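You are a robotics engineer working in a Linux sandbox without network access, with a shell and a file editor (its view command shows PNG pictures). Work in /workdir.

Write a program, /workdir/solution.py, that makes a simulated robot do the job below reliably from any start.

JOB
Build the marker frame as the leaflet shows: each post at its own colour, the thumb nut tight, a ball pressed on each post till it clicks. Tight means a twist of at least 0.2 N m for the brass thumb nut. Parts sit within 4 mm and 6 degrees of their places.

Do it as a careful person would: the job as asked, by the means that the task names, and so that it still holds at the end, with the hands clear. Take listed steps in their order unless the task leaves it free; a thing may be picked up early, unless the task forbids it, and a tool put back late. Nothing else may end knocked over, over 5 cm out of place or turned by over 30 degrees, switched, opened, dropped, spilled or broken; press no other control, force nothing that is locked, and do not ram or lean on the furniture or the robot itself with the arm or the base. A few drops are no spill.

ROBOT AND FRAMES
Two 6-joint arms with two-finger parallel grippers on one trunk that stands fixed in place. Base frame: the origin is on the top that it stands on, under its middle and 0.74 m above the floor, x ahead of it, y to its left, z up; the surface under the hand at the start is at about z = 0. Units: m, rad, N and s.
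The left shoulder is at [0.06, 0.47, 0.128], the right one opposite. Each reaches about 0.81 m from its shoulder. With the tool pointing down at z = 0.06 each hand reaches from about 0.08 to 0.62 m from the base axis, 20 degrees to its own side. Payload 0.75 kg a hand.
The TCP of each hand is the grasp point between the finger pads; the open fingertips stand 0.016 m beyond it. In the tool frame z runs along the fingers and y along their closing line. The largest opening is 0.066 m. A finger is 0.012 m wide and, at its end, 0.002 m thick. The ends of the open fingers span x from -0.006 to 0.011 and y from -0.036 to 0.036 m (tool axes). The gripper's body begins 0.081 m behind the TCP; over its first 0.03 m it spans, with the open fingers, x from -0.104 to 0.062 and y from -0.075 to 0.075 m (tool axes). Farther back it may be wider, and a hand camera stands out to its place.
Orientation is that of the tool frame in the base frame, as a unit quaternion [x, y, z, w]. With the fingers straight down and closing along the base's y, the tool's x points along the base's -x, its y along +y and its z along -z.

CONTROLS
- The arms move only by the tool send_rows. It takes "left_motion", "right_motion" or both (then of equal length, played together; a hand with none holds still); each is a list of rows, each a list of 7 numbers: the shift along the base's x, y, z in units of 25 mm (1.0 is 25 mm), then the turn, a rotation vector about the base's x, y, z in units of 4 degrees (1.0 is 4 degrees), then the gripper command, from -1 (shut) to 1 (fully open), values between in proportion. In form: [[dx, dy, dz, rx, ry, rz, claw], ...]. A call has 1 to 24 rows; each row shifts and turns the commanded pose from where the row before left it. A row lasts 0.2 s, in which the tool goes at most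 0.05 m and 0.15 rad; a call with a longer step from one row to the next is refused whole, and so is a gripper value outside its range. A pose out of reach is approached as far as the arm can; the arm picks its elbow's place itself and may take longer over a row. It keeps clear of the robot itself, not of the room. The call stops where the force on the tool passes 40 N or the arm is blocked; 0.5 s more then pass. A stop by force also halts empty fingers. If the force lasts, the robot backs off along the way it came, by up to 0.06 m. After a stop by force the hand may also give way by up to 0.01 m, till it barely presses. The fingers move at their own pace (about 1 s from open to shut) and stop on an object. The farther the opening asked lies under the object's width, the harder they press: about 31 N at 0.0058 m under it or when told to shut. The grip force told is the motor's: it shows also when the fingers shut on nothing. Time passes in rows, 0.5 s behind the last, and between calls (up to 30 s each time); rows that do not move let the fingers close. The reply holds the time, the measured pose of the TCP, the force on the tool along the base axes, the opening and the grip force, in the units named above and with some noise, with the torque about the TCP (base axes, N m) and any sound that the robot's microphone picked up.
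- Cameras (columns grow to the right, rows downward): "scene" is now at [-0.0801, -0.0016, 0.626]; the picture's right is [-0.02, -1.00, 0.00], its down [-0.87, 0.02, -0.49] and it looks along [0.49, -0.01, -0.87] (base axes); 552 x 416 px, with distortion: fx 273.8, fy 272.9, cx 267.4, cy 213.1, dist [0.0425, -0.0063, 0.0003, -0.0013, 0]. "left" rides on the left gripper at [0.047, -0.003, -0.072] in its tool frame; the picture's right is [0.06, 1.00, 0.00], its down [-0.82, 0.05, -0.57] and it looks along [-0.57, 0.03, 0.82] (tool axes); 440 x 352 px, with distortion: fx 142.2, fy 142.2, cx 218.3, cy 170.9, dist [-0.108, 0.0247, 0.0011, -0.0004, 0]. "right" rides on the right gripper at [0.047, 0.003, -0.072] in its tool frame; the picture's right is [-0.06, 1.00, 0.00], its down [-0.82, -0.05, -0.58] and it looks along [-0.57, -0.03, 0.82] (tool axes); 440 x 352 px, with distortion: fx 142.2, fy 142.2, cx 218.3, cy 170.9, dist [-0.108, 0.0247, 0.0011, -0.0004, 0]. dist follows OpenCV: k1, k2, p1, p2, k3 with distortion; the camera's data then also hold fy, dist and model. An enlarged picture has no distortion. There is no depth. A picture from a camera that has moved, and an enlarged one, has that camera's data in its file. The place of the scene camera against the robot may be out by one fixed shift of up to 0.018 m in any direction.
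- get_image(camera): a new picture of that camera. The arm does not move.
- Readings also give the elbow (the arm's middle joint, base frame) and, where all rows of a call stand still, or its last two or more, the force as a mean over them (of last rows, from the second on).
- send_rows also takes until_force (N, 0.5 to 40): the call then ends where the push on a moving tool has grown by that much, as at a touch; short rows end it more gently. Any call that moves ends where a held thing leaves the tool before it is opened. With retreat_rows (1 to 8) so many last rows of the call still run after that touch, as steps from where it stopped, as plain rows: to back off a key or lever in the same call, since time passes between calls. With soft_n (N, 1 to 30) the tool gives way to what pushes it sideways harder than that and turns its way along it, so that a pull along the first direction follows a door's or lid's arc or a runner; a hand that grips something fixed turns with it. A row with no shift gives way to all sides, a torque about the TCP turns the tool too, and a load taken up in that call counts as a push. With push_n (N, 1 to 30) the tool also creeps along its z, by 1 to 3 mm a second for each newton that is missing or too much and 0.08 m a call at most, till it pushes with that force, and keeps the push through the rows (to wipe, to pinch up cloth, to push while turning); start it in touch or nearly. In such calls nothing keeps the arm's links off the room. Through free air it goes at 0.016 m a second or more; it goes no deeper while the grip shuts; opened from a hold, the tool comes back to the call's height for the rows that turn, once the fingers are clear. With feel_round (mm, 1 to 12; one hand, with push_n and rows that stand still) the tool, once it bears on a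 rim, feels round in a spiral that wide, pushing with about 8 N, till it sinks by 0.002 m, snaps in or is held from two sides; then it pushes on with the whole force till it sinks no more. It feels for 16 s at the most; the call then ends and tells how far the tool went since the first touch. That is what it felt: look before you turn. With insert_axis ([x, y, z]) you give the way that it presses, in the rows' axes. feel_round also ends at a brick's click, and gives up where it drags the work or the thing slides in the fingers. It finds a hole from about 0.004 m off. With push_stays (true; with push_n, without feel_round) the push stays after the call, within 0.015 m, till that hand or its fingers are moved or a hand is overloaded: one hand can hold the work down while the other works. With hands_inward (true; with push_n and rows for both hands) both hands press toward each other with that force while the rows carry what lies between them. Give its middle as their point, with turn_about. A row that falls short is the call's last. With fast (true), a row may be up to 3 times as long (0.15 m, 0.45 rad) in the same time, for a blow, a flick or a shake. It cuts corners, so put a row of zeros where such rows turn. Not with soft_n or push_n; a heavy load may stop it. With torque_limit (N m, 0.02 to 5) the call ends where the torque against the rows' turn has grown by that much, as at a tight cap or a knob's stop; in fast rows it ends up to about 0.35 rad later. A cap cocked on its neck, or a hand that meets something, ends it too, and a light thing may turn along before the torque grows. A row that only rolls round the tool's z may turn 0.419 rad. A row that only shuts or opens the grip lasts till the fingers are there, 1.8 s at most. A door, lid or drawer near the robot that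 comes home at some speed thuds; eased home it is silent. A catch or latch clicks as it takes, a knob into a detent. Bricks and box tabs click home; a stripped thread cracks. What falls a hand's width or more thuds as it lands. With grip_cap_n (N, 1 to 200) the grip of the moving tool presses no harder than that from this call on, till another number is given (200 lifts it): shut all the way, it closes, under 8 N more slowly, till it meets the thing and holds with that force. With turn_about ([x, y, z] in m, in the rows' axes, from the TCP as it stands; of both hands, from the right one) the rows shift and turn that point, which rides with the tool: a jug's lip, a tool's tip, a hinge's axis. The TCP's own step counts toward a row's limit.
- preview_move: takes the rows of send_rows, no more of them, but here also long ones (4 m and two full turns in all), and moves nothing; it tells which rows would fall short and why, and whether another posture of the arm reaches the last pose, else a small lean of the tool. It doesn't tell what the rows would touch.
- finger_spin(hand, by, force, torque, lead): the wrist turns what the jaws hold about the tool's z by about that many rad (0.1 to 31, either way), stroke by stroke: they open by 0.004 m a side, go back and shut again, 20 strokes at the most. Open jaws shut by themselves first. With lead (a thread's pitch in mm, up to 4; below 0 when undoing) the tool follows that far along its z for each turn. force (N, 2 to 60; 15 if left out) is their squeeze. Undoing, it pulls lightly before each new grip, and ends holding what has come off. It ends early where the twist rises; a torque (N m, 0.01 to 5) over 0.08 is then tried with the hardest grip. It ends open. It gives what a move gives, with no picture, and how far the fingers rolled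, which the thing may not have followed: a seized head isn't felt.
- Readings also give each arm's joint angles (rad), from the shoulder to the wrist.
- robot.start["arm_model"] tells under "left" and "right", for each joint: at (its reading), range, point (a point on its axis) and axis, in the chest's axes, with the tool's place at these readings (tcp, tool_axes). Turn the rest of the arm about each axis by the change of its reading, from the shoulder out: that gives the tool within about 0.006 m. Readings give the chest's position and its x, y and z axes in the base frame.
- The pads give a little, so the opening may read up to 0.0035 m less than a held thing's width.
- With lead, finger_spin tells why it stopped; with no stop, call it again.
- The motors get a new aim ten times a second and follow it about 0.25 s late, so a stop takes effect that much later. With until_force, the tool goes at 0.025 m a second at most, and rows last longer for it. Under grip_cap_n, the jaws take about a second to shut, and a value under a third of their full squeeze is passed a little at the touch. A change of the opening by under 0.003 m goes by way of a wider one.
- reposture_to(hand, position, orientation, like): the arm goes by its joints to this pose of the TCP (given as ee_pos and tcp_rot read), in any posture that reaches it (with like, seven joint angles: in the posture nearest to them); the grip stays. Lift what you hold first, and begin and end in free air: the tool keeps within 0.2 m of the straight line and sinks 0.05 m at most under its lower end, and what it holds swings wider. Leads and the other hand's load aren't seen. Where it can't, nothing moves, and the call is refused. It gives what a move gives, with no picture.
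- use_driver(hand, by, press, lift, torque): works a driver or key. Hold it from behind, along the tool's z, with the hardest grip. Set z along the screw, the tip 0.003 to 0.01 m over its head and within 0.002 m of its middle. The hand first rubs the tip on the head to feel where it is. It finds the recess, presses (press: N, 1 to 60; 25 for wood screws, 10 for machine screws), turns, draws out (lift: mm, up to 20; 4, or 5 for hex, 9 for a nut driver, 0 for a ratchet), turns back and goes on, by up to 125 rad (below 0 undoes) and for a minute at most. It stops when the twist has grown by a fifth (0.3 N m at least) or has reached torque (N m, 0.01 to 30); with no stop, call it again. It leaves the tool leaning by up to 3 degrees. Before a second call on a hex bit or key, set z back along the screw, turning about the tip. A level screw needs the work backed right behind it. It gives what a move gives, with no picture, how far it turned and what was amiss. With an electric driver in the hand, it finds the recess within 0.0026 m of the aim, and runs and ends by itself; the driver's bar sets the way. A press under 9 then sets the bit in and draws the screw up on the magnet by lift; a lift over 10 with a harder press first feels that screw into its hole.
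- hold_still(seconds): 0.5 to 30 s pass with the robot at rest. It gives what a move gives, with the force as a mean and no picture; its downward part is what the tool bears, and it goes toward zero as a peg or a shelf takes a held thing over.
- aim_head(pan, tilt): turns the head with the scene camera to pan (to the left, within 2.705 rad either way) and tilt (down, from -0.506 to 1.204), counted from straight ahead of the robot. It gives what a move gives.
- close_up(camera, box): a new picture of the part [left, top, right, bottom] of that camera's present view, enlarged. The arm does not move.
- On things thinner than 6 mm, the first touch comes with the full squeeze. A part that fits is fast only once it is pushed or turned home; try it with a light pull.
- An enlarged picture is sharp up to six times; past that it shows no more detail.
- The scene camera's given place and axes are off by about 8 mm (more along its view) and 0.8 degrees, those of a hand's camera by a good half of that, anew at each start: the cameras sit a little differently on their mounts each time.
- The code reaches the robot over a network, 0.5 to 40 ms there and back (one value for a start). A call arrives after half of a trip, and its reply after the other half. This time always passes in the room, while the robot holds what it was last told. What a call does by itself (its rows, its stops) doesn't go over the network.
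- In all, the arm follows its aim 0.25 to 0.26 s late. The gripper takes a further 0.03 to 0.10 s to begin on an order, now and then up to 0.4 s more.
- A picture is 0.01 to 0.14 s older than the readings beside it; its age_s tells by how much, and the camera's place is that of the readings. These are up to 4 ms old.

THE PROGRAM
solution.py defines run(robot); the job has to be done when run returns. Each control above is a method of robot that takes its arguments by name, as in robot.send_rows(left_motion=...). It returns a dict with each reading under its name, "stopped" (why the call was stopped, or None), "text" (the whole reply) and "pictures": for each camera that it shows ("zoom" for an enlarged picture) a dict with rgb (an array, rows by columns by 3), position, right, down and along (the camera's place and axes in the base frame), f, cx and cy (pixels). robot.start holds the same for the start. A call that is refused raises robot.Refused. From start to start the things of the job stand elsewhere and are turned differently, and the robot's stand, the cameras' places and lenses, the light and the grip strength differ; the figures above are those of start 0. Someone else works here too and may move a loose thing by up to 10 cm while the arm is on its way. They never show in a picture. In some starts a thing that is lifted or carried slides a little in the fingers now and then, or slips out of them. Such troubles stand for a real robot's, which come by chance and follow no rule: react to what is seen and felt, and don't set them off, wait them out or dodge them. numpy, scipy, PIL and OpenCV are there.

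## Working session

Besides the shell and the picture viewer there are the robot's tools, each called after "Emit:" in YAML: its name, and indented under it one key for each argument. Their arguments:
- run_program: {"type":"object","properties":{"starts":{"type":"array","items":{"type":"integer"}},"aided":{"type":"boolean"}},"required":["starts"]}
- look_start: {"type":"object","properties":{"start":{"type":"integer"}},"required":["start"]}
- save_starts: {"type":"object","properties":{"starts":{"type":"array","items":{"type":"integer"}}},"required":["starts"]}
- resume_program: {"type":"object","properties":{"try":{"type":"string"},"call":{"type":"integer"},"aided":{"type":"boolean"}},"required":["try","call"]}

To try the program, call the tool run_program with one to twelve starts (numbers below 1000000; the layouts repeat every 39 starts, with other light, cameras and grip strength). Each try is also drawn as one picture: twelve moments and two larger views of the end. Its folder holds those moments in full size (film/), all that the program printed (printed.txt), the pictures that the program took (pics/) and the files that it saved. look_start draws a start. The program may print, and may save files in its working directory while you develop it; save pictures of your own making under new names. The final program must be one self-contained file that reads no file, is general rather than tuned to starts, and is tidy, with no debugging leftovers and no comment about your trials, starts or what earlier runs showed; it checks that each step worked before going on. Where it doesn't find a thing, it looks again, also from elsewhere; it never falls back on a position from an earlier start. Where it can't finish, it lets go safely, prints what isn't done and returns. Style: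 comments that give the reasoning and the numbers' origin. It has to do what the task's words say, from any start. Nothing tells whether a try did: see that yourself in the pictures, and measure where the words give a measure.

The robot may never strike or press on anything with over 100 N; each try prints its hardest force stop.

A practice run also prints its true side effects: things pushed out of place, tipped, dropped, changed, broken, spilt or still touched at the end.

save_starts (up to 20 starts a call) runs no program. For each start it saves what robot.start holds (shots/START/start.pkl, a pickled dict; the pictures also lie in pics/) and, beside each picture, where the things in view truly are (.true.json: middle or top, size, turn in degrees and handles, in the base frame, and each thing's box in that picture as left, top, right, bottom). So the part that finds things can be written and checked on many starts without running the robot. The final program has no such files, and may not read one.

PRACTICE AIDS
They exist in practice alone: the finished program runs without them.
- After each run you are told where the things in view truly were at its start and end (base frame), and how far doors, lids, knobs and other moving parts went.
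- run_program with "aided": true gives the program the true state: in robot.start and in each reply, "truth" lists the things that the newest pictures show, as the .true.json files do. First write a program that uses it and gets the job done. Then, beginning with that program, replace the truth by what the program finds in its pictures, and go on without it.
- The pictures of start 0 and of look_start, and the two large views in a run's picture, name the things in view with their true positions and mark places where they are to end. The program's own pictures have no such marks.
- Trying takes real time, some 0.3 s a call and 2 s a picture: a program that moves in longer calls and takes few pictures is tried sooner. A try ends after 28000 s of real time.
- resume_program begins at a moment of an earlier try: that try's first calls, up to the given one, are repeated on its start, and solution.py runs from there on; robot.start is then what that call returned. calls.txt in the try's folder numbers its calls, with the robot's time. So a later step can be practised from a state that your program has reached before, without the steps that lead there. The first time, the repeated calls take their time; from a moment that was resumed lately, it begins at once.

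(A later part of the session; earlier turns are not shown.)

View /workdir/view/a.png

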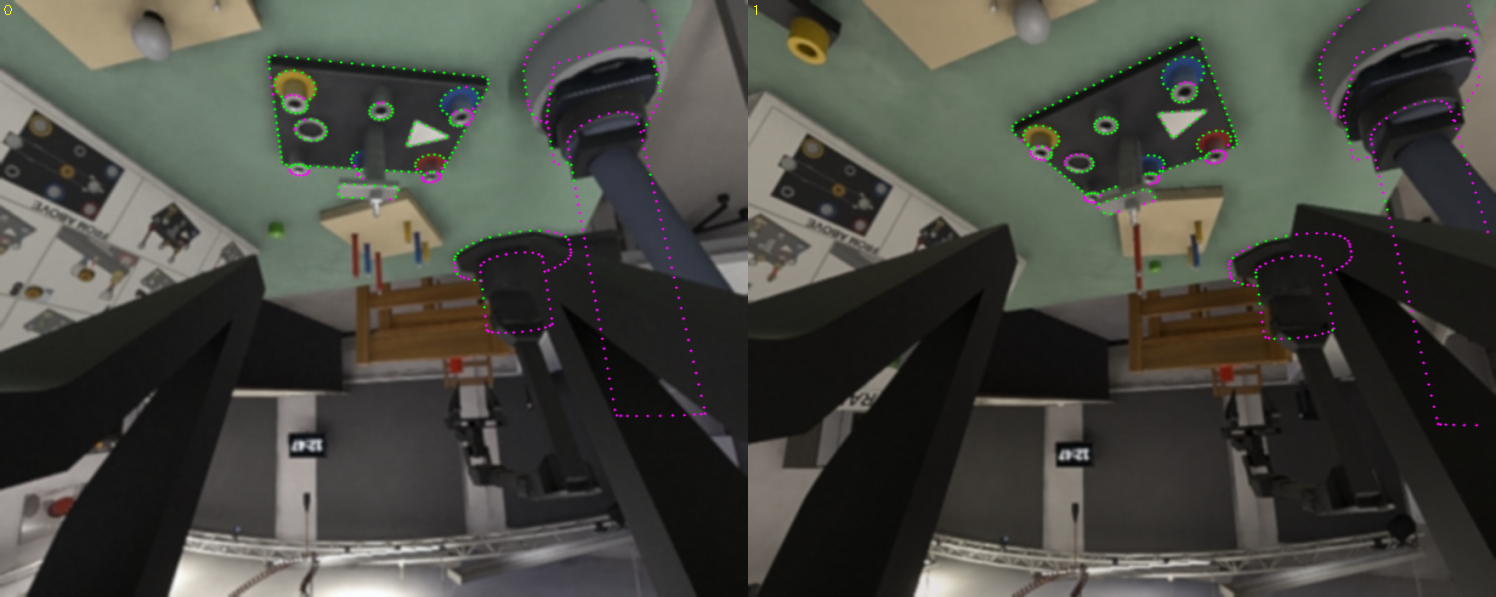

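View /workdir/view/b.png

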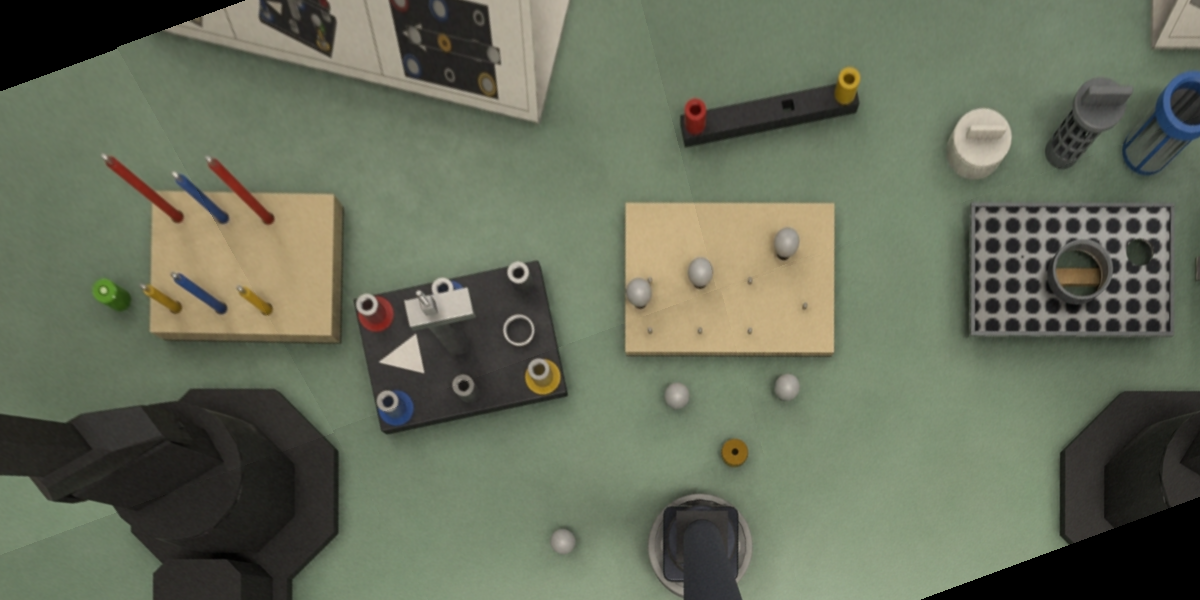

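```bash
cd /workdir && ls . src dev && cat dev/mk.sh && cat src/a_geometry.py src/b_models.py
```

```text
.:
dev
pics
runs
shots
solution.py
src
start0
view

dev:
ba0.py
c1.py
c2.py
f1.py
f2.py
geo.py
k1.py
k2.py
k3.py
k4.py
k5.py
k6.py
kin.py
l2.py
lay.py
lib.py
m1.py
mk.sh
mont.py
pl1.pkl
pl1.py
pl2.pkl
pl2.py
st.py
sz.py
t1.py
t2.py
t3.py
t4.py
t_common.py
v1.py

src:
a_geometry.py
b_models.py
c_vision.py
d_arm.py
e_planning.py
f_calibration.py
#!/bin/bash
# usage: mk.sh [tail file]  -> concatenates src into solution.py
cd /workdir
cat src/[a-y]*.py > solution.py
cat ${1:-src/z_main.py} >> solution.py
python3 -c "import ast;ast.parse(open('/workdir/solution.py').read())"
import functools
import itertools

import cv2
import numpy as np
from scipy.optimize import least_squares
from scipy.spatial.transform import Rotation

MM = 0.001
DEG = np.pi / 180
EX, EY, EZ = np.eye(3)
CUBE = np.array(list(itertools.product((-1, 1), repeat=3)))


# ---------------------------------------------------------------- rigid poses

def rot(vector):
    return cv2.Rodrigues(np.asarray(vector, float))[0]


def rotvec(matrix):
    return Rotation.from_matrix(matrix[:3, :3]).as_rotvec()


def pose(place=(0, 0, 0), turn=None):
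    out = np.eye(4)
    out[:3, 3] = place
    if turn is not None:
        out[:3, :3] = turn
    return out


def inv(frame):
    return pose(-frame[:3, 3] @ frame[:3, :3], frame[:3, :3].T)


def apply(frame, points):
    return np.asarray(points) @ frame[:3, :3].T + frame[:3, 3]


def norm(vectors):
    return np.sqrt(np.sum(np.square(vectors), axis=-1))


def unit(vectors):
    return vectors / np.maximum(norm(vectors), 1e-12)[..., None]


def shifted(frame, by):
    return pose(frame[:3, 3] + by, frame[:3, :3])


def nudged(frame, step):
    """The frame shifted by step[:3] and turned about its own origin by step[3:]."""
    return pose(frame[:3, 3] + step[:3], rot(step[3:]) @ frame[:3, :3])


def gap(frame, goal):
    """The step with which nudged() takes frame to goal."""
    return np.r_[goal[:3, 3] - frame[:3, 3], rotvec(goal[:3, :3] @ frame[:3, :3].T)]


def turned(frame, vector, about):
    turn = rot(vector)
    return pose(about - turn @ about, turn) @ frame


def swing(start, end):
    """The rotation vector of the shortest turn from one direction to another."""
    axis = np.cross(start, end)
    if norm(axis) < 1e-9:
        return np.zeros(3) if start @ end > 0 else np.pi * unit(np.cross(start, [0.6, 0.8, 0]))
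    return unit(axis) * np.arctan2(norm(axis), start @ end)


def standing(place, axis=EZ):
    return pose(place, rot(swing(EZ, axis)))


def tilt(frame):
    return np.arccos(np.clip(frame[2, 2], -1, 1))


def heading(angle):
    return np.array([np.cos(angle), np.sin(angle), 0.0])


def wrap(angle):
    return (angle + np.pi) % (2 * np.pi) - np.pi


def pointing_down(place, yaw, lean=0.0):
    """A tool pose with the fingers down; a positive lean lowers the camera's side."""
    return pose(place, rot(EZ * yaw) @ np.diag([-1.0, 1.0, -1.0]) @ rot(-EY * lean))


# --------------------------------------------------------------------- solids
# Things are modelled as a few solids each. A solid tells where rays hit it
# (what hides what, and how high it is), and its edges as seen from an eye:
# points, tangents and the direction that leads off it.

def circle(centre, radius, step, across=(EX, EY)):
    count = int(np.clip(2 * np.pi * abs(radius) / step, 16, 90))
    angle = np.arange(count)[:, None] * 2 * np.pi / count
    out = np.cos(angle) * across[0] + np.sin(angle) * across[1]
    along = np.cos(angle) * across[1] - np.sin(angle) * across[0]
    return np.hstack([centre + radius * out, along, out])


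def line(start, end, out, step):
    count = int(np.clip(norm(end - start) / step, 2, 30))
    share = (np.arange(count)[:, None] + 0.5) / count
    rest = np.tile(np.r_[unit(end - start), out], (count, 1))
    return np.hstack([start + share * (end - start), rest])


class Cylinder:
    """Upright in its thing's frame, sizes in mm. `traced` names the edges to fit."""

    def __init__(self, colour, radius, low, high, at=(0, 0), traced="outline", bore=0.0):
        self.colour, self.traced = colour, traced
        self.radius, self.bore, self.half = radius * MM, bore * MM, (high - low) / 2 * MM
        self.centre = np.array([*at, (low + high) / 2]) * MM
        self.corners = self.centre + CUBE * [self.radius, self.radius, self.half]

    def hit(self, eye, rays):
        eye = eye - self.centre
        a = np.maximum(rays[:, 0] ** 2 + rays[:, 1] ** 2, 1e-12)
        b = rays[:, :2] @ eye[:2]
        square = b * b - a * (eye[:2] @ eye[:2] - self.radius ** 2)
        root = np.sqrt(np.maximum(square, 0))
        caps = (np.array([[-self.half], [self.half]]) - eye[2]) / (rays[:, 2] + 1e-12)
        near = np.maximum((-b - root) / a, caps.min(0))
        far = np.minimum((-b + root) / a, caps.max(0))
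        return np.where((square > 0) & (near <= far) & (far > 0), near, np.inf)

    def edges(self, eye, step):
        eye = eye - self.centre
        for sign in (1, -1):
            middle = self.centre + sign * self.half * EZ
            facing = sign * eye[2] > self.half
            if facing and self.bore:
                yield "hole", circle(middle, self.bore, step)
            rim = circle(middle, self.radius, step)
            # A rim is outline where just one of the cap and the wall faces the eye.
            outline = (rim[:, 6:8] @ eye[:2] > self.radius) != facing
            if self.traced == "cap":
                if facing:
                    yield self.colour, rim
            elif self.traced:
                yield self.colour, rim[outline]
        away = norm(eye[:2])
        if self.traced == "outline" and away > self.radius * 1.05:
            for sign in (1, -1):
                out = heading(np.arctan2(eye[1], eye[0]) + sign * np.arccos(self.radius / away))
                middle = self.centre + out * self.radius
                yield self.colour, line(middle - self.half * EZ, middle + self.half * EZ, out, step)


class Sphere:
    def __init__(self, colour, radius):
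        self.colour, self.traced = colour, "outline"
        self.radius, self.centre, self.corners = radius * MM, np.zeros(3), CUBE * radius * MM

    def hit(self, eye, rays):
        b = rays @ eye
        square = b * b - (eye @ eye - self.radius ** 2)
        return np.where((square > 0) & (b < 0), -b - np.sqrt(np.abs(square)), np.inf)

    def edges(self, eye, step):
        share = min((self.radius / norm(eye)) ** 2, 0.99)
        first = unit(np.cross(eye, [0.6, 0.8, 0.01]))
        across = first, np.cross(unit(eye), first)
        yield self.colour, circle(eye * share, self.radius * np.sqrt(1 - share), step, across)


class Prism:
    """The convex solid between two polygons with matching corners, in mm."""

    def __init__(self, colour, base, cap, traced="outline"):
        self.colour, self.traced = colour, traced
        self.corners = np.array([*base, *cap], float) * MM
        self.centre = self.corners.mean(0)
        n = len(base)
        faces = [list(range(n, 2 * n)), list(range(n))]
        faces += [[i, (i + 1) % n, n + (i + 1) % n, n + i] for i in range(n)]
        middles = np.array([self.corners[face].mean(0) for face in faces])
        normals = np.array([np.linalg.svd(self.corners[face] - middle)[2][2]
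                            for face, middle in zip(faces, middles)])
        self.normals = normals * np.sign(np.sum(normals * (middles - self.centre), 1))[:, None]
        self.offsets = np.sum(self.normals * middles, 1)
        self.seams = [(i, j, *sorted(set(faces[i]) & set(faces[j])))
                      for i, j in itertools.combinations(range(n + 2), 2)
                      if len(set(faces[i]) & set(faces[j])) == 2]

    def hit(self, eye, rays):
        slope = rays @ self.normals.T + 1e-12
        reach = (self.offsets - self.normals @ eye) / slope
        near = np.where(slope < 0, reach, -np.inf).max(1)
        far = np.where(slope > 0, reach, np.inf).min(1)
        return np.where((near <= far) & (far > 0), near, np.inf)

    def edges(self, eye, step):
        facing = self.normals @ eye > self.offsets
        for i, j, a, b in self.seams:
            if (i == 0 and facing[0]) if self.traced == "cap" else facing[i] != facing[j]:
                seen, other = (i, j) if facing[i] else (j, i)
                out = unit(np.cross(self.corners[b] - self.corners[a], self.normals[seen]))
                out *= np.sign(out @ self.normals[other])
                yield self.colour, line(self.corners[a], self.corners[b], out, step)


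def slab(colour, outline, low, high, traced="outline"):
    return Prism(colour, [(*p, low) for p in outline], [(*p, high) for p in outline], traced)


def box(colour, x, y, z, traced="outline"):
    return slab(colour, [(x[0], y[0]), (x[1], y[0]), (x[1], y[1]), (x[0], y[1])], *z, traced)


class Offset:
    """A solid set off from its thing's origin, as a part is on the plate."""

    def __init__(self, solid, by):
        self.solid, self.by, self.colour, self.traced = solid, by, solid.colour, solid.traced
        self.centre, self.corners = solid.centre + by, solid.corners + by

    def hit(self, eye, rays):
        return self.solid.hit(eye - self.by, rays)

    def edges(self, eye, step):
        for colour, edge in self.solid.edges(eye - self.by, step):
            yield colour, edge + np.r_[self.by, np.zeros(6)]


class Thing:
    def __init__(self, kind, solids, frame):
        self.kind, self.solids, self.frame = kind, solids, frame

    @property
    def place(self):
        return self.frame[:3, 3]

    @property
    def axis(self):
        return self.frame[:3, 2]

    def at(self, frame):
        return Thing(self.kind, self.solids, frame)

    def toward(self, frame):
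        """The part at another pose. All but the bar are round, and keep their spin."""
        if self.kind != "bar":
            frame = pose(frame[:3, 3], rot(swing(self.axis, frame[:3, 2])) @ self.frame[:3, :3])
        return self.at(frame)

    def bounds(self, margin=0):
        """The corners of its bounding box, grown by `margin` mm."""
        corners = np.vstack([solid.corners for solid in self.solids])
        corners = np.where(CUBE < 0, corners.min(0), corners.max(0))
        return apply(self.frame, corners + CUBE * margin * MM)

    def hit(self, eye, rays):
        eye, rays = apply(inv(self.frame), eye), rays @ self.frame[:3, :3]
        return np.min([solid.hit(eye, rays) for solid in self.solids], axis=0)


# ------------------------------------------------------------------ the parts
# Sizes in mm, measured by fitting these same models to close-ups. Each part's
# z is up in the finished frame. The plate's x points away from its arrow.

PLATE_TOP, SOCKET_DEPTH, HEAD_TOP, BAR_THICKNESS, STUD_TOP = 14, 18, 84, 12, 109
PLATE_SOCKETS = [("red", (-75, 48)), ("blue", (0, 48)), ("yellow", (75, -48)),
                 ("blue", (-75, -48)), (None, (75, 48)), (None, (0, -48))]
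BAR_SOCKETS = [("yellow", (-58.2, 0)), ("red", (95.8, 0))]
RING_AT = (62, 0)
POST_LENGTHS = {"yellow": 45, "blue": 65, "red": 85}  # up to the shoulder under the pin
PIN_LENGTH, BALL_RADIUS, STEM_END = 7, 12.5, 17.5

SOLIDS = {
    "plate": [
        box("dark", (-95, 95), (-68, 68), (3.9, 13)),  # on feet; its edges are rounded
        *(Cylinder("light", 10.37, 13, PLATE_TOP + SOCKET_DEPTH, at, "cap")
          for _, at in PLATE_SOCKETS),
        *(Cylinder(paint, 17.5, 13, 14.35, at, "cap") for paint, at in PLATE_SOCKETS if paint),
        slab("light", [(-82.65, 0), (-39.8, -20.35), (-39.8, 20.35)], 13, 14.6, "cap"),
        Cylinder("light", 15.5, 13, 18.7, RING_AT, "cap"),
        box("light", (-10, 10), (-10, 10), (13, 78), None),
        box("light", (-21.75, 35.9), (-11.9, 11.9), (77, HEAD_TOP - 0.25), "cap"),
        box("light", (-5, 5), (-5, 5), (HEAD_TOP, HEAD_TOP + 10), None),
        Cylinder("light", 3, HEAD_TOP, STUD_TOP, traced=None)],
    "bar": [
        box("dark", (-71, 108.4), (-11.9, 11.9), (0, BAR_THICKNESS)),
        box("hole", (-5.75, 5.75), (-5.75, 5.75), (6, BAR_THICKNESS + 0.05), "cap"),
        *(Cylinder(paint, 10.3, BAR_THICKNESS, BAR_THICKNESS + SOCKET_DEPTH, at)
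          for paint, at in BAR_SOCKETS)],
    "level": [Cylinder("green", 11.9, 0.5, 17.5), Cylinder("light", 3, 17, 18.1, traced="cap")],
    "nut": [Cylinder("brass", 13, 4, 14, bore=3.4), Cylinder("brass", 7.9, 0, 4, bore=3.4)],
    "ball": [Sphere("grey", BALL_RADIUS), Cylinder("dark", 7, -STEM_END, -9)],
    **{paint: [Cylinder(paint, 5, 0, length),
               Cylinder("light", 2.5, length, length + PIN_LENGTH, traced=None)]
       for paint, length in POST_LENGTHS.items()},
}


def part(kind, frame):
    return Thing(kind, SOLIDS[kind], frame)


def fingers(opening):
    """Both fingers in the tool's frame: a tapering tip on a thick shank."""
    solids, half = [], opening / 2 / MM
    for side in (1, -1):
        def section(x, y, z):
            return [(x[i], side * (half + y[j]), z) for i, j in ((0, 0), (1, 0), (1, 1), (0, 1))]
        waist = section((-13.35, 14.46), (3.17, 16.46), -16)
        solids += [Prism("dark", section((-1.72, 8.32), (-0.08, 1.5), 16), waist),
                   Prism("dark", waist, section((-26, 26), (3.17, 22), -50), None)]
    return Thing("fingers", solids, pose())
```

```bash
cd /workdir && cat src/c_vision.py src/d_arm.py
```

```text
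# ------------------------------------------------------------------- pictures

def ramp(value, zero, one):
    return np.clip((value - zero) / (one - zero), 0, 1)


# Hue, its tolerance (degrees), and the saturations over which a pixel goes from
# "not this paint" to "this paint". Bare wood shares the hue of yellow and
# brass but stays under a saturation of 0.42.
PAINTS = {"red": (0, 22, 0.25, 0.5), "blue": (222, 25, 0.2, 0.45), "yellow": (47, 18, 0.42, 0.62),
          "brass": (41, 20, 0.42, 0.62), "green": (100, 28, 0.3, 0.5)}


def likeness(colour, rgb, tinge=0.0):
    """From 0 to 1: how much white-balanced pixels look like the named surface.

    Paint seen at a grazing angle mirrors its surroundings and keeps only a
    tinge of its hue; `tinge` is the weight with which that counts as well.
    """
    shape = rgb.shape[:-1]
    hsv = cv2.cvtColor(np.float32(rgb).reshape(-1, 1, 3), cv2.COLOR_RGB2HSV)
    hue, saturation, value = (hsv[:, 0, i].reshape(shape) for i in range(3))
    saturation = saturation * value / (value + 6)  # near black, grain alone gives colour
    if colour in PAINTS:
        middle, tolerance, low, high = PAINTS[colour]
        off = np.abs((hue - middle + 180) % 360 - 180)
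        return (ramp(off, tolerance, 0.6 * tolerance) * ramp(saturation, low, high)
                + tinge * saturation * np.cos(off * DEG))
    if colour == "grey":
        # Grey picks up a bluish cast in the shade; the mat and the wood never do.
        bluish = ramp(np.abs(hue - 250), 70, 40)
        return ramp(saturation - 0.08 * bluish, 0.2, 0.05) * ramp(value, 40, 75)
    lightness = ramp(np.log(value + 10), np.log(15), np.log(265))
    return lightness if colour == "light" else 1 - lightness


class View:
    """A picture, its lens, and the pose of its camera (x right, y down, z along)."""

    def __init__(self, picture, gains=1.0):
        self.rgb = cv2.GaussianBlur(np.float32(picture["rgb"] * gains), (0, 0), 0.7)
        self.size = np.array(self.rgb.shape[1::-1])
        self.focal = np.array([picture["f"], picture.get("fy", picture["f"])])
        self.middle = np.array([picture["cx"], picture["cy"]]) - 0.5  # told from the corner
        self.lens = np.array(picture.get("dist", np.zeros(5)), float)
        axes = np.array([picture["right"], picture["down"], picture["along"]]).T
        self.frame = pose(picture["position"], Rotation.from_matrix(axes).as_matrix())
        self.riders = []  # what moves with the camera and blocks its sight, in its frame

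    @property
    def eye(self):
        return self.frame[:3, 3]

    def project(self, points):
        local = (points - self.eye) @ self.frame[:3, :3]
        flat = np.clip(local[..., :2] / np.maximum(local[..., 2:], 1e-4), -4, 4)
        if self.lens.any():
            k1, k2, p1, p2, k3 = self.lens
            x, y = flat[..., 0], flat[..., 1]
            r2 = x * x + y * y
            radial = 1 + r2 * (k1 + r2 * (k2 + r2 * k3))
            flat = np.stack([x * radial + 2 * p1 * x * y + p2 * (r2 + 2 * x * x),
                             y * radial + 2 * p2 * x * y + p1 * (r2 + 2 * y * y)], -1)
        return flat * self.focal + self.middle

    def rays(self, pixels):
        flat = (np.asarray(pixels, float) - self.middle) / self.focal
        flat = cv2.undistortPoints(flat.reshape(-1, 1, 2), np.eye(3), self.lens).reshape(flat.shape)
        return unit(np.concatenate([flat, np.ones_like(flat[..., :1])], -1)) @ self.frame[:3, :3].T

    def at_height(self, pixels, height):
        rays = self.rays(pixels)
        return self.eye + rays * ((height - self.eye[2]) / np.minimum(rays[..., 2:], -1e-3))

    def pixel_size(self, point):
        return max((point - self.eye) @ self.frame[:3, 2], 0.03) / self.focal[0]

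    def inside(self, pixels, margin=0):
        return np.all((pixels >= margin) & (pixels <= self.size - 1 - margin), axis=-1)

    def sample(self, pixels):
        pixels = np.float32(pixels)
        grid = pixels.reshape(-1, pixels.shape[-2], 2)
        rgb = cv2.remap(self.rgb, grid, None, cv2.INTER_LINEAR, borderMode=cv2.BORDER_REPLICATE)
        return rgb.reshape(*pixels.shape[:-1], 3)

    def unhidden(self, points, things):
        rays, reach = unit(points - self.eye), norm(points - self.eye)
        clear = np.ones(len(points), bool)
        for thing in [*things, *(rider.at(self.frame @ rider.frame) for rider in self.riders)]:
            clear &= thing.hit(self.eye, rays) > reach - 0.8 * MM
        return clear


# ------------------------------------------------------ fitting models to edges

class Outline:
    """The edges of a thing that a view should show, sampled every few pixels."""

    def __init__(self, view, thing, others=(), spacing=5):
        self.view = view
        rows, colours = [np.zeros((0, 9))], []
        eye, turn = apply(inv(thing.frame), view.eye), thing.frame[:3, :3].T
        for solid in thing.solids:
            step = spacing * view.pixel_size(apply(thing.frame, solid.centre))
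            for colour, edge in solid.edges(eye, step) if solid.traced else ():
                rows.append(np.hstack([apply(thing.frame, edge[:, :3]),
                                       edge[:, 3:6] @ turn, edge[:, 6:] @ turn]))
                colours += [colour] * len(edge)
        points, along, out = np.hsplit(np.vstack(rows), 3)
        pixels = view.project(points)
        normals = unit(view.project(points + 1e-4 * along) - pixels)[:, ::-1] * [1, -1]
        normals *= np.sign(np.sum(normals * (view.project(points + 1e-4 * out) - pixels), 1))[:, None]
        keep = view.inside(pixels, 3) & view.unhidden(points + 1e-4 * out, [thing, *others])
        self.points, self.pixels, self.normals = points[keep], pixels[keep], normals[keep]
        self.colours = np.array(colours, str)[keep]

    def search(self, reach):
        """Rates every pixel up to `reach` along each normal as that point's edge."""
        side = 3  # pixels from an edge at which its two sides are judged
        self.steps = np.arange(-reach, reach + 1)
        steps = np.arange(-reach - side, reach + side + 1)
        strip = self.pixels[:, None] + steps[:, None] * self.normals[:, None]
        across = (self.normals[:, ::-1] * [1.2, -1.2])[:, None]
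        rgb = sum(self.view.sample(strip + k * across) for k in (-1, 0, 1)) / 3
        slope = norm(rgb[:, 2:] - rgb[:, :-2])
        before, here, after = (slope[:, side - 1 + k:][:, :len(self.steps)] for k in (-1, 0, 1))
        self.offsets = self.steps + np.clip(
            0.5 * (after - before) / np.maximum(2 * here - before - after, 1e-3), -0.5, 0.5)
        self.rating = (here >= before) * (here >= after) * ramp(here, 2.5, 6) * here / (here + 12)
        self.rating *= np.maximum(self.contrast(rgb[:, :-2 * side], rgb[:, 2 * side:]), 0)

    def contrast(self, inner, outer):
        """From -1 to 1: how much more the inner side has the colour of each point's solid."""
        fall = np.zeros(inner.shape[:2])
        for colour in set(self.colours):
            mine = self.colours == colour
            fall[mine] = likeness(colour, inner[mine], 1) - likeness(colour, outer[mine], 1)
            fall[mine] /= 0.4 if colour in PAINTS else 0.15
        return np.clip(fall - 0.05, -1, 1)

    def match(self, moved, spread):
        """For points shifted by `moved` pixels: the nearest good edges and their ratings."""
        rating = self.rating * np.exp(-0.5 * ((self.offsets - moved[:, None]) / spread) ** 2)
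        best = np.arange(len(moved)), rating.argmax(1)
        return self.offsets[best], rating[best]

    def slopes(self, about):
        """Pixels along the normals for each shift, and each turn about a point."""
        arms = self.points - about
        moves = [np.broadcast_to(e, arms.shape) for e in np.eye(3)]
        moves += [np.cross(e, arms) for e in np.eye(3)]
        pixels = self.view.project(self.points + 1e-6 * np.array(moves))
        return np.sum((pixels - self.pixels) * self.normals, -1).T / 1e-6


class Fit:
    """Moves a guess till its edges lie on those in the views.

    `doubt` holds the standard deviations of the guess: three of shift, then
    three of turn. The result is the `thing`, the `count` of edge points that
    found their edge, their share of all (`support`), and a `merit` that also
    charges for the rest, so that different guesses can be compared.
    """

    def __init__(self, views, guess, doubt, others=()):
        state = np.zeros(6)  # in units of the doubt
        self.thing = guess
        for attempt in range(5):
            self.support, self.count, self.merit = 0.0, 0, -np.inf
            outlines = [Outline(view, self.thing, others) for view in views]
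            outlines = [outline for outline in outlines if len(outline.points)]
            if sum(len(outline.points) for outline in outlines) < 8:
                return
            slopes = np.vstack([outline.slopes(self.thing.place) for outline in outlines]) * doubt
            spread = np.clip(np.percentile(norm(slopes), 80), 2, 22) if attempt == 0 else 2.0
            for outline in outlines:
                outline.search(int(2.5 * spread) + 2)
            edges = outlines[0]
            edges.rating = np.vstack([outline.rating for outline in outlines])
            edges.offsets = np.vstack([outline.offsets for outline in outlines])
            step, weights, misses = self.settle(edges, slopes, state, spread)
            state = state + step
            self.thing = guess.at(nudged(guess.frame, doubt * state))
            found = (weights > 0.08) & (np.abs(misses) < 1.2)
            self.support, self.count = found.mean(), found.sum()
            self.merit = self.count - 0.7 * np.sum(~found)
            if attempt and np.abs(slopes @ step).max() < 1.0:
                break

    @staticmethod
    def settle(edges, slopes, state, spread):
        """Weighted least squares, looking for edges in an ever narrower band."""
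        step = np.zeros(6)
        for width in np.geomspace(1.5 * spread, 1.0, 6 + int(spread)):
            offsets, weights = edges.match(slopes @ step, width)
            weighted = slopes.T * weights / width ** 2
            step = np.linalg.solve(weighted @ slopes + np.eye(6), weighted @ offsets - state)
        return step, weights, offsets - slopes @ step


def doubts(across, along, lean, spin):
    """Standard deviations for Fit from mm across and along z and degrees of lean and spin."""
    return np.array([across * MM, across * MM, along * MM, lean * DEG, lean * DEG, spin * DEG])


def lattice(reach, step, axes=(EX, EY)):
    """Shifts of up to `reach` mm in steps of `step` mm."""
    ticks = np.arange(-(reach // step), reach // step + 1) * step * MM
    return np.array(list(itertools.product(ticks, repeat=len(axes)))) @ np.array(axes)


def seek(view, thing, reach, step, others=(), axes=(EX, EY)):
    """A coarse search over a lattice of shifts: the best merit, and the thing put there.

    Each outline point adds its contrast less 0.4, so that of two shapes the
    one wins that explains more edges, and one that claims edges in vain loses.
    """
    outline, shifts = Outline(view, thing, others, spacing=7), lattice(reach, step, axes)
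    if len(outline.points) < 5:
        return -np.inf, thing
    pixels = view.project(outline.points[:, None] + shifts)
    side = outline.normals[:, None] * max(2.0, 0.8 * step * MM / view.pixel_size(thing.place))
    contrast = outline.contrast(view.sample(pixels - side), view.sample(pixels + side))
    merits = np.sum(contrast - 0.4, axis=0) - 10 * norm(shifts)
    return merits.max(), thing.at(shifted(thing.frame, shifts[merits.argmax()]))


def locate(view, guesses, reach, step, doubt, others=()):
    """The best fit that comes of some guesses, each up to `reach` mm off."""
    ranked = sorted((seek(view, guess, reach, step, others) for guess in guesses),
                    key=lambda found: -found[0])
    fits = [Fit([view], guess, doubt, others) for _, guess in ranked[:4]]
    return max(fits, key=lambda fit: fit.merit)


# ------------------------------------------------------------------- the arms

WIDE = 66 * MM
ROW_UNITS = np.array([25 * MM] * 3 + [4 * DEG] * 3)
CRANK = np.arctan2(0.06, 0.3)  # the elbow lies 0.06 m ahead of the 0.3 m upper arm's line
# Friction gives each joint a dead band. These are its half widths, measured by
# stepping to and fro, in rad; the shoulder's is per metre of reach.
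DEAD_BAND = np.array([1.6, 23, 3.8, 1.4, 1.7, 1.6]) * 1e-3


def close_up(robot, camera, view, points, gains):
    """An enlarged picture that frames the points, as the camera's plain view has them."""
    pixels = np.clip(view.project(points), 0, view.size)
    low, high = pixels.min(0), pixels.max(0)
    size = view.size * np.clip(np.max((high - low) / view.size), 1 / 6, 1)
    corner = np.clip((low + high - size) / 2, 0, view.size - size)
    box = [int(round(edge)) for edge in (*corner, *(corner + size))]
    return View(robot.close_up(camera=camera, box=box)["pictures"]["zoom"], gains)


class Arm:
    """One arm. Poses are true ones: the read joints plus their calibrated offsets."""

    def __init__(self, robot, side):
        self.robot, self.side = robot, side
        model, chest = robot.start["arm_model"][side], np.array(robot.start["chest position"])
        chain = np.array([*model["point"][1::2], model["tcp"]]) + chest
        self.shoulder = chain[0]
        self.upper, self.fore, self.hand = norm(np.diff(chain, axis=0))
        self.limits = np.delete(model["range"], 2, axis=0)
        tool = pose(chain[-1], Rotation.from_matrix(np.transpose(model["tool_axes"])).as_matrix())
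        self.joints = self.aim = self.inverse(tool)  # as read, and as ordered
        self.offsets = np.zeros(6)
        self.camera = View(robot.start["pictures"][side])
        self.mount = self.told_mount = inv(tool) @ self.camera.frame
        self.gains = 1.0
        self.jaws = self.width = robot.start[side + "_gripper_width"]  # as ordered, and as read
        self.held = None  # a thing in the tool's frame
        self.heard = ""

    def forward(self, joints):
        waist = rot(EZ * joints[0])
        upper = waist @ rot(EY * (joints[1] + CRANK))
        fore = waist @ rot(EY * (joints[1] + joints[2]))
        turn = fore @ rot(EZ * joints[3]) @ rot(EY * joints[4]) @ rot(EZ * joints[5])
        links = self.upper * upper + self.fore * fore + self.hand * turn
        return pose(self.shoulder + links[:, 2], turn)

    def inverse(self, tool):
        """Joint angles with the elbow up; out of reach, the arm comes out straight."""
        wrist = tool[:3, 3] - self.hand * tool[:3, 2] - self.shoulder
        bend = np.arccos(np.clip((wrist @ wrist - self.upper ** 2 - self.fore ** 2)
                                 / (2 * self.upper * self.fore), -1, 1))
        upper = np.arctan2(norm(wrist[:2]), wrist[2]) - np.arctan2(
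            self.fore * np.sin(bend), self.upper + self.fore * np.cos(bend))
        waist = np.arctan2(wrist[1], wrist[0])
        rest = (rot(EZ * waist) @ rot(EY * (upper + bend))).T @ tool[:3, :3]
        return np.array([waist, upper - CRANK, bend + CRANK, np.arctan2(rest[1, 2], rest[0, 2]),
                         tilt(rest), np.arctan2(rest[2, 1], -rest[2, 0])])

    @property
    def tool(self):
        return self.forward(self.joints + self.offsets)

    @property
    def load(self):
        return self.held.at(self.tool @ self.held.frame)

    def band(self, joints):
        reach = norm((self.forward(joints)[:3, 3] - self.shoulder)[:2])
        return DEAD_BAND * [1, min(reach, 0.55), 1, 1, 1, 1]

    def read(self, reply):
        turn = Rotation.from_quat(reply[self.side + "_tcp_rot"]).as_matrix()
        self.joints = self.inverse(pose(reply[self.side + "_ee_pos"], turn))
        self.width = reply[self.side + "_gripper_width"]
        self.heard += "".join(row for row in reply["text"].splitlines() if row.startswith("heard"))
        return reply

    def rebase(self, share=1.0):
        """Puts a miss that friction does not explain down to sag, so the next move makes it up."""
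        lead, band = self.aim - self.joints, self.band(self.joints)
        self.aim = self.aim - share * (lead - np.clip(lead, -band, band))

    def send(self, steps, **options):
        rows = [[*map(float, step / ROW_UNITS), float(2 * self.jaws / WIDE - 1)] for step in steps]
        for first in range(0, len(rows), 24):
            reply = self.read(self.robot.send_rows(
                **{self.side + "_motion": rows[first:first + 24]}, **options))
            if reply["stopped"]:
                break
        return reply

    def follow(self, path, **options):
        """Plays joint angles, a row each, leading every joint by its dead band."""
        last, lead, tools = self.joints, np.zeros(6), [self.forward(self.aim)]
        for joints in path - self.offsets:
            lead = np.clip(lead + (joints - last) / 1e-3, -1, 1)
            last, self.aim = joints, joints + lead * self.band(joints)
            tools.append(self.forward(self.aim))
        reply = self.send([gap(a, b) for a, b in zip(tools, tools[1:])], **options)
        if reply["stopped"]:
            self.rebase()
        return reply

    def line(self, start, goal, pace):
        """Joint angles along a straight line, `pace` mm or 5 degrees apart."""
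        step = gap(start, goal)
        count = int(max(norm(step[:3]) / (pace * MM), norm(step[3:]) / (5 * DEG))) + 1
        return np.array([self.inverse(nudged(start, step * (i + 1) / count)) for i in range(count)])

    def glide(self, goal, pace=12):
        return self.follow(self.line(self.tool, goal, pace))

    def home_in(self, goal, within, pace=8):
        """Goes straight to a pose in free air, and corrects till it is `within` so many mm.

        Every move lands about 0.5 mm off at random, so only part of a miss is made up.
        """
        for _ in range(6):
            reply = self.glide(goal, pace)
            self.rebase(0.6)
            if reply["stopped"] or norm(gap(self.tool, goal)[:3] * [1, 1, 0.5]) < within * MM:
                break
        return reply

    def grip(self, opening, **options):
        self.jaws = min(opening, WIDE)
        return self.send([np.zeros(6)], **options)

    def look(self, points):
        self.read(self.robot.hold_still(seconds=0.5))  # the joints creep just after a move
        self.camera.frame = self.tool @ self.mount
        view = close_up(self.robot, self.side, self.camera, points, self.gains)
        view.frame = self.camera.frame
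        view.riders = [fingers(self.width).at(inv(self.mount))]
        return view
```

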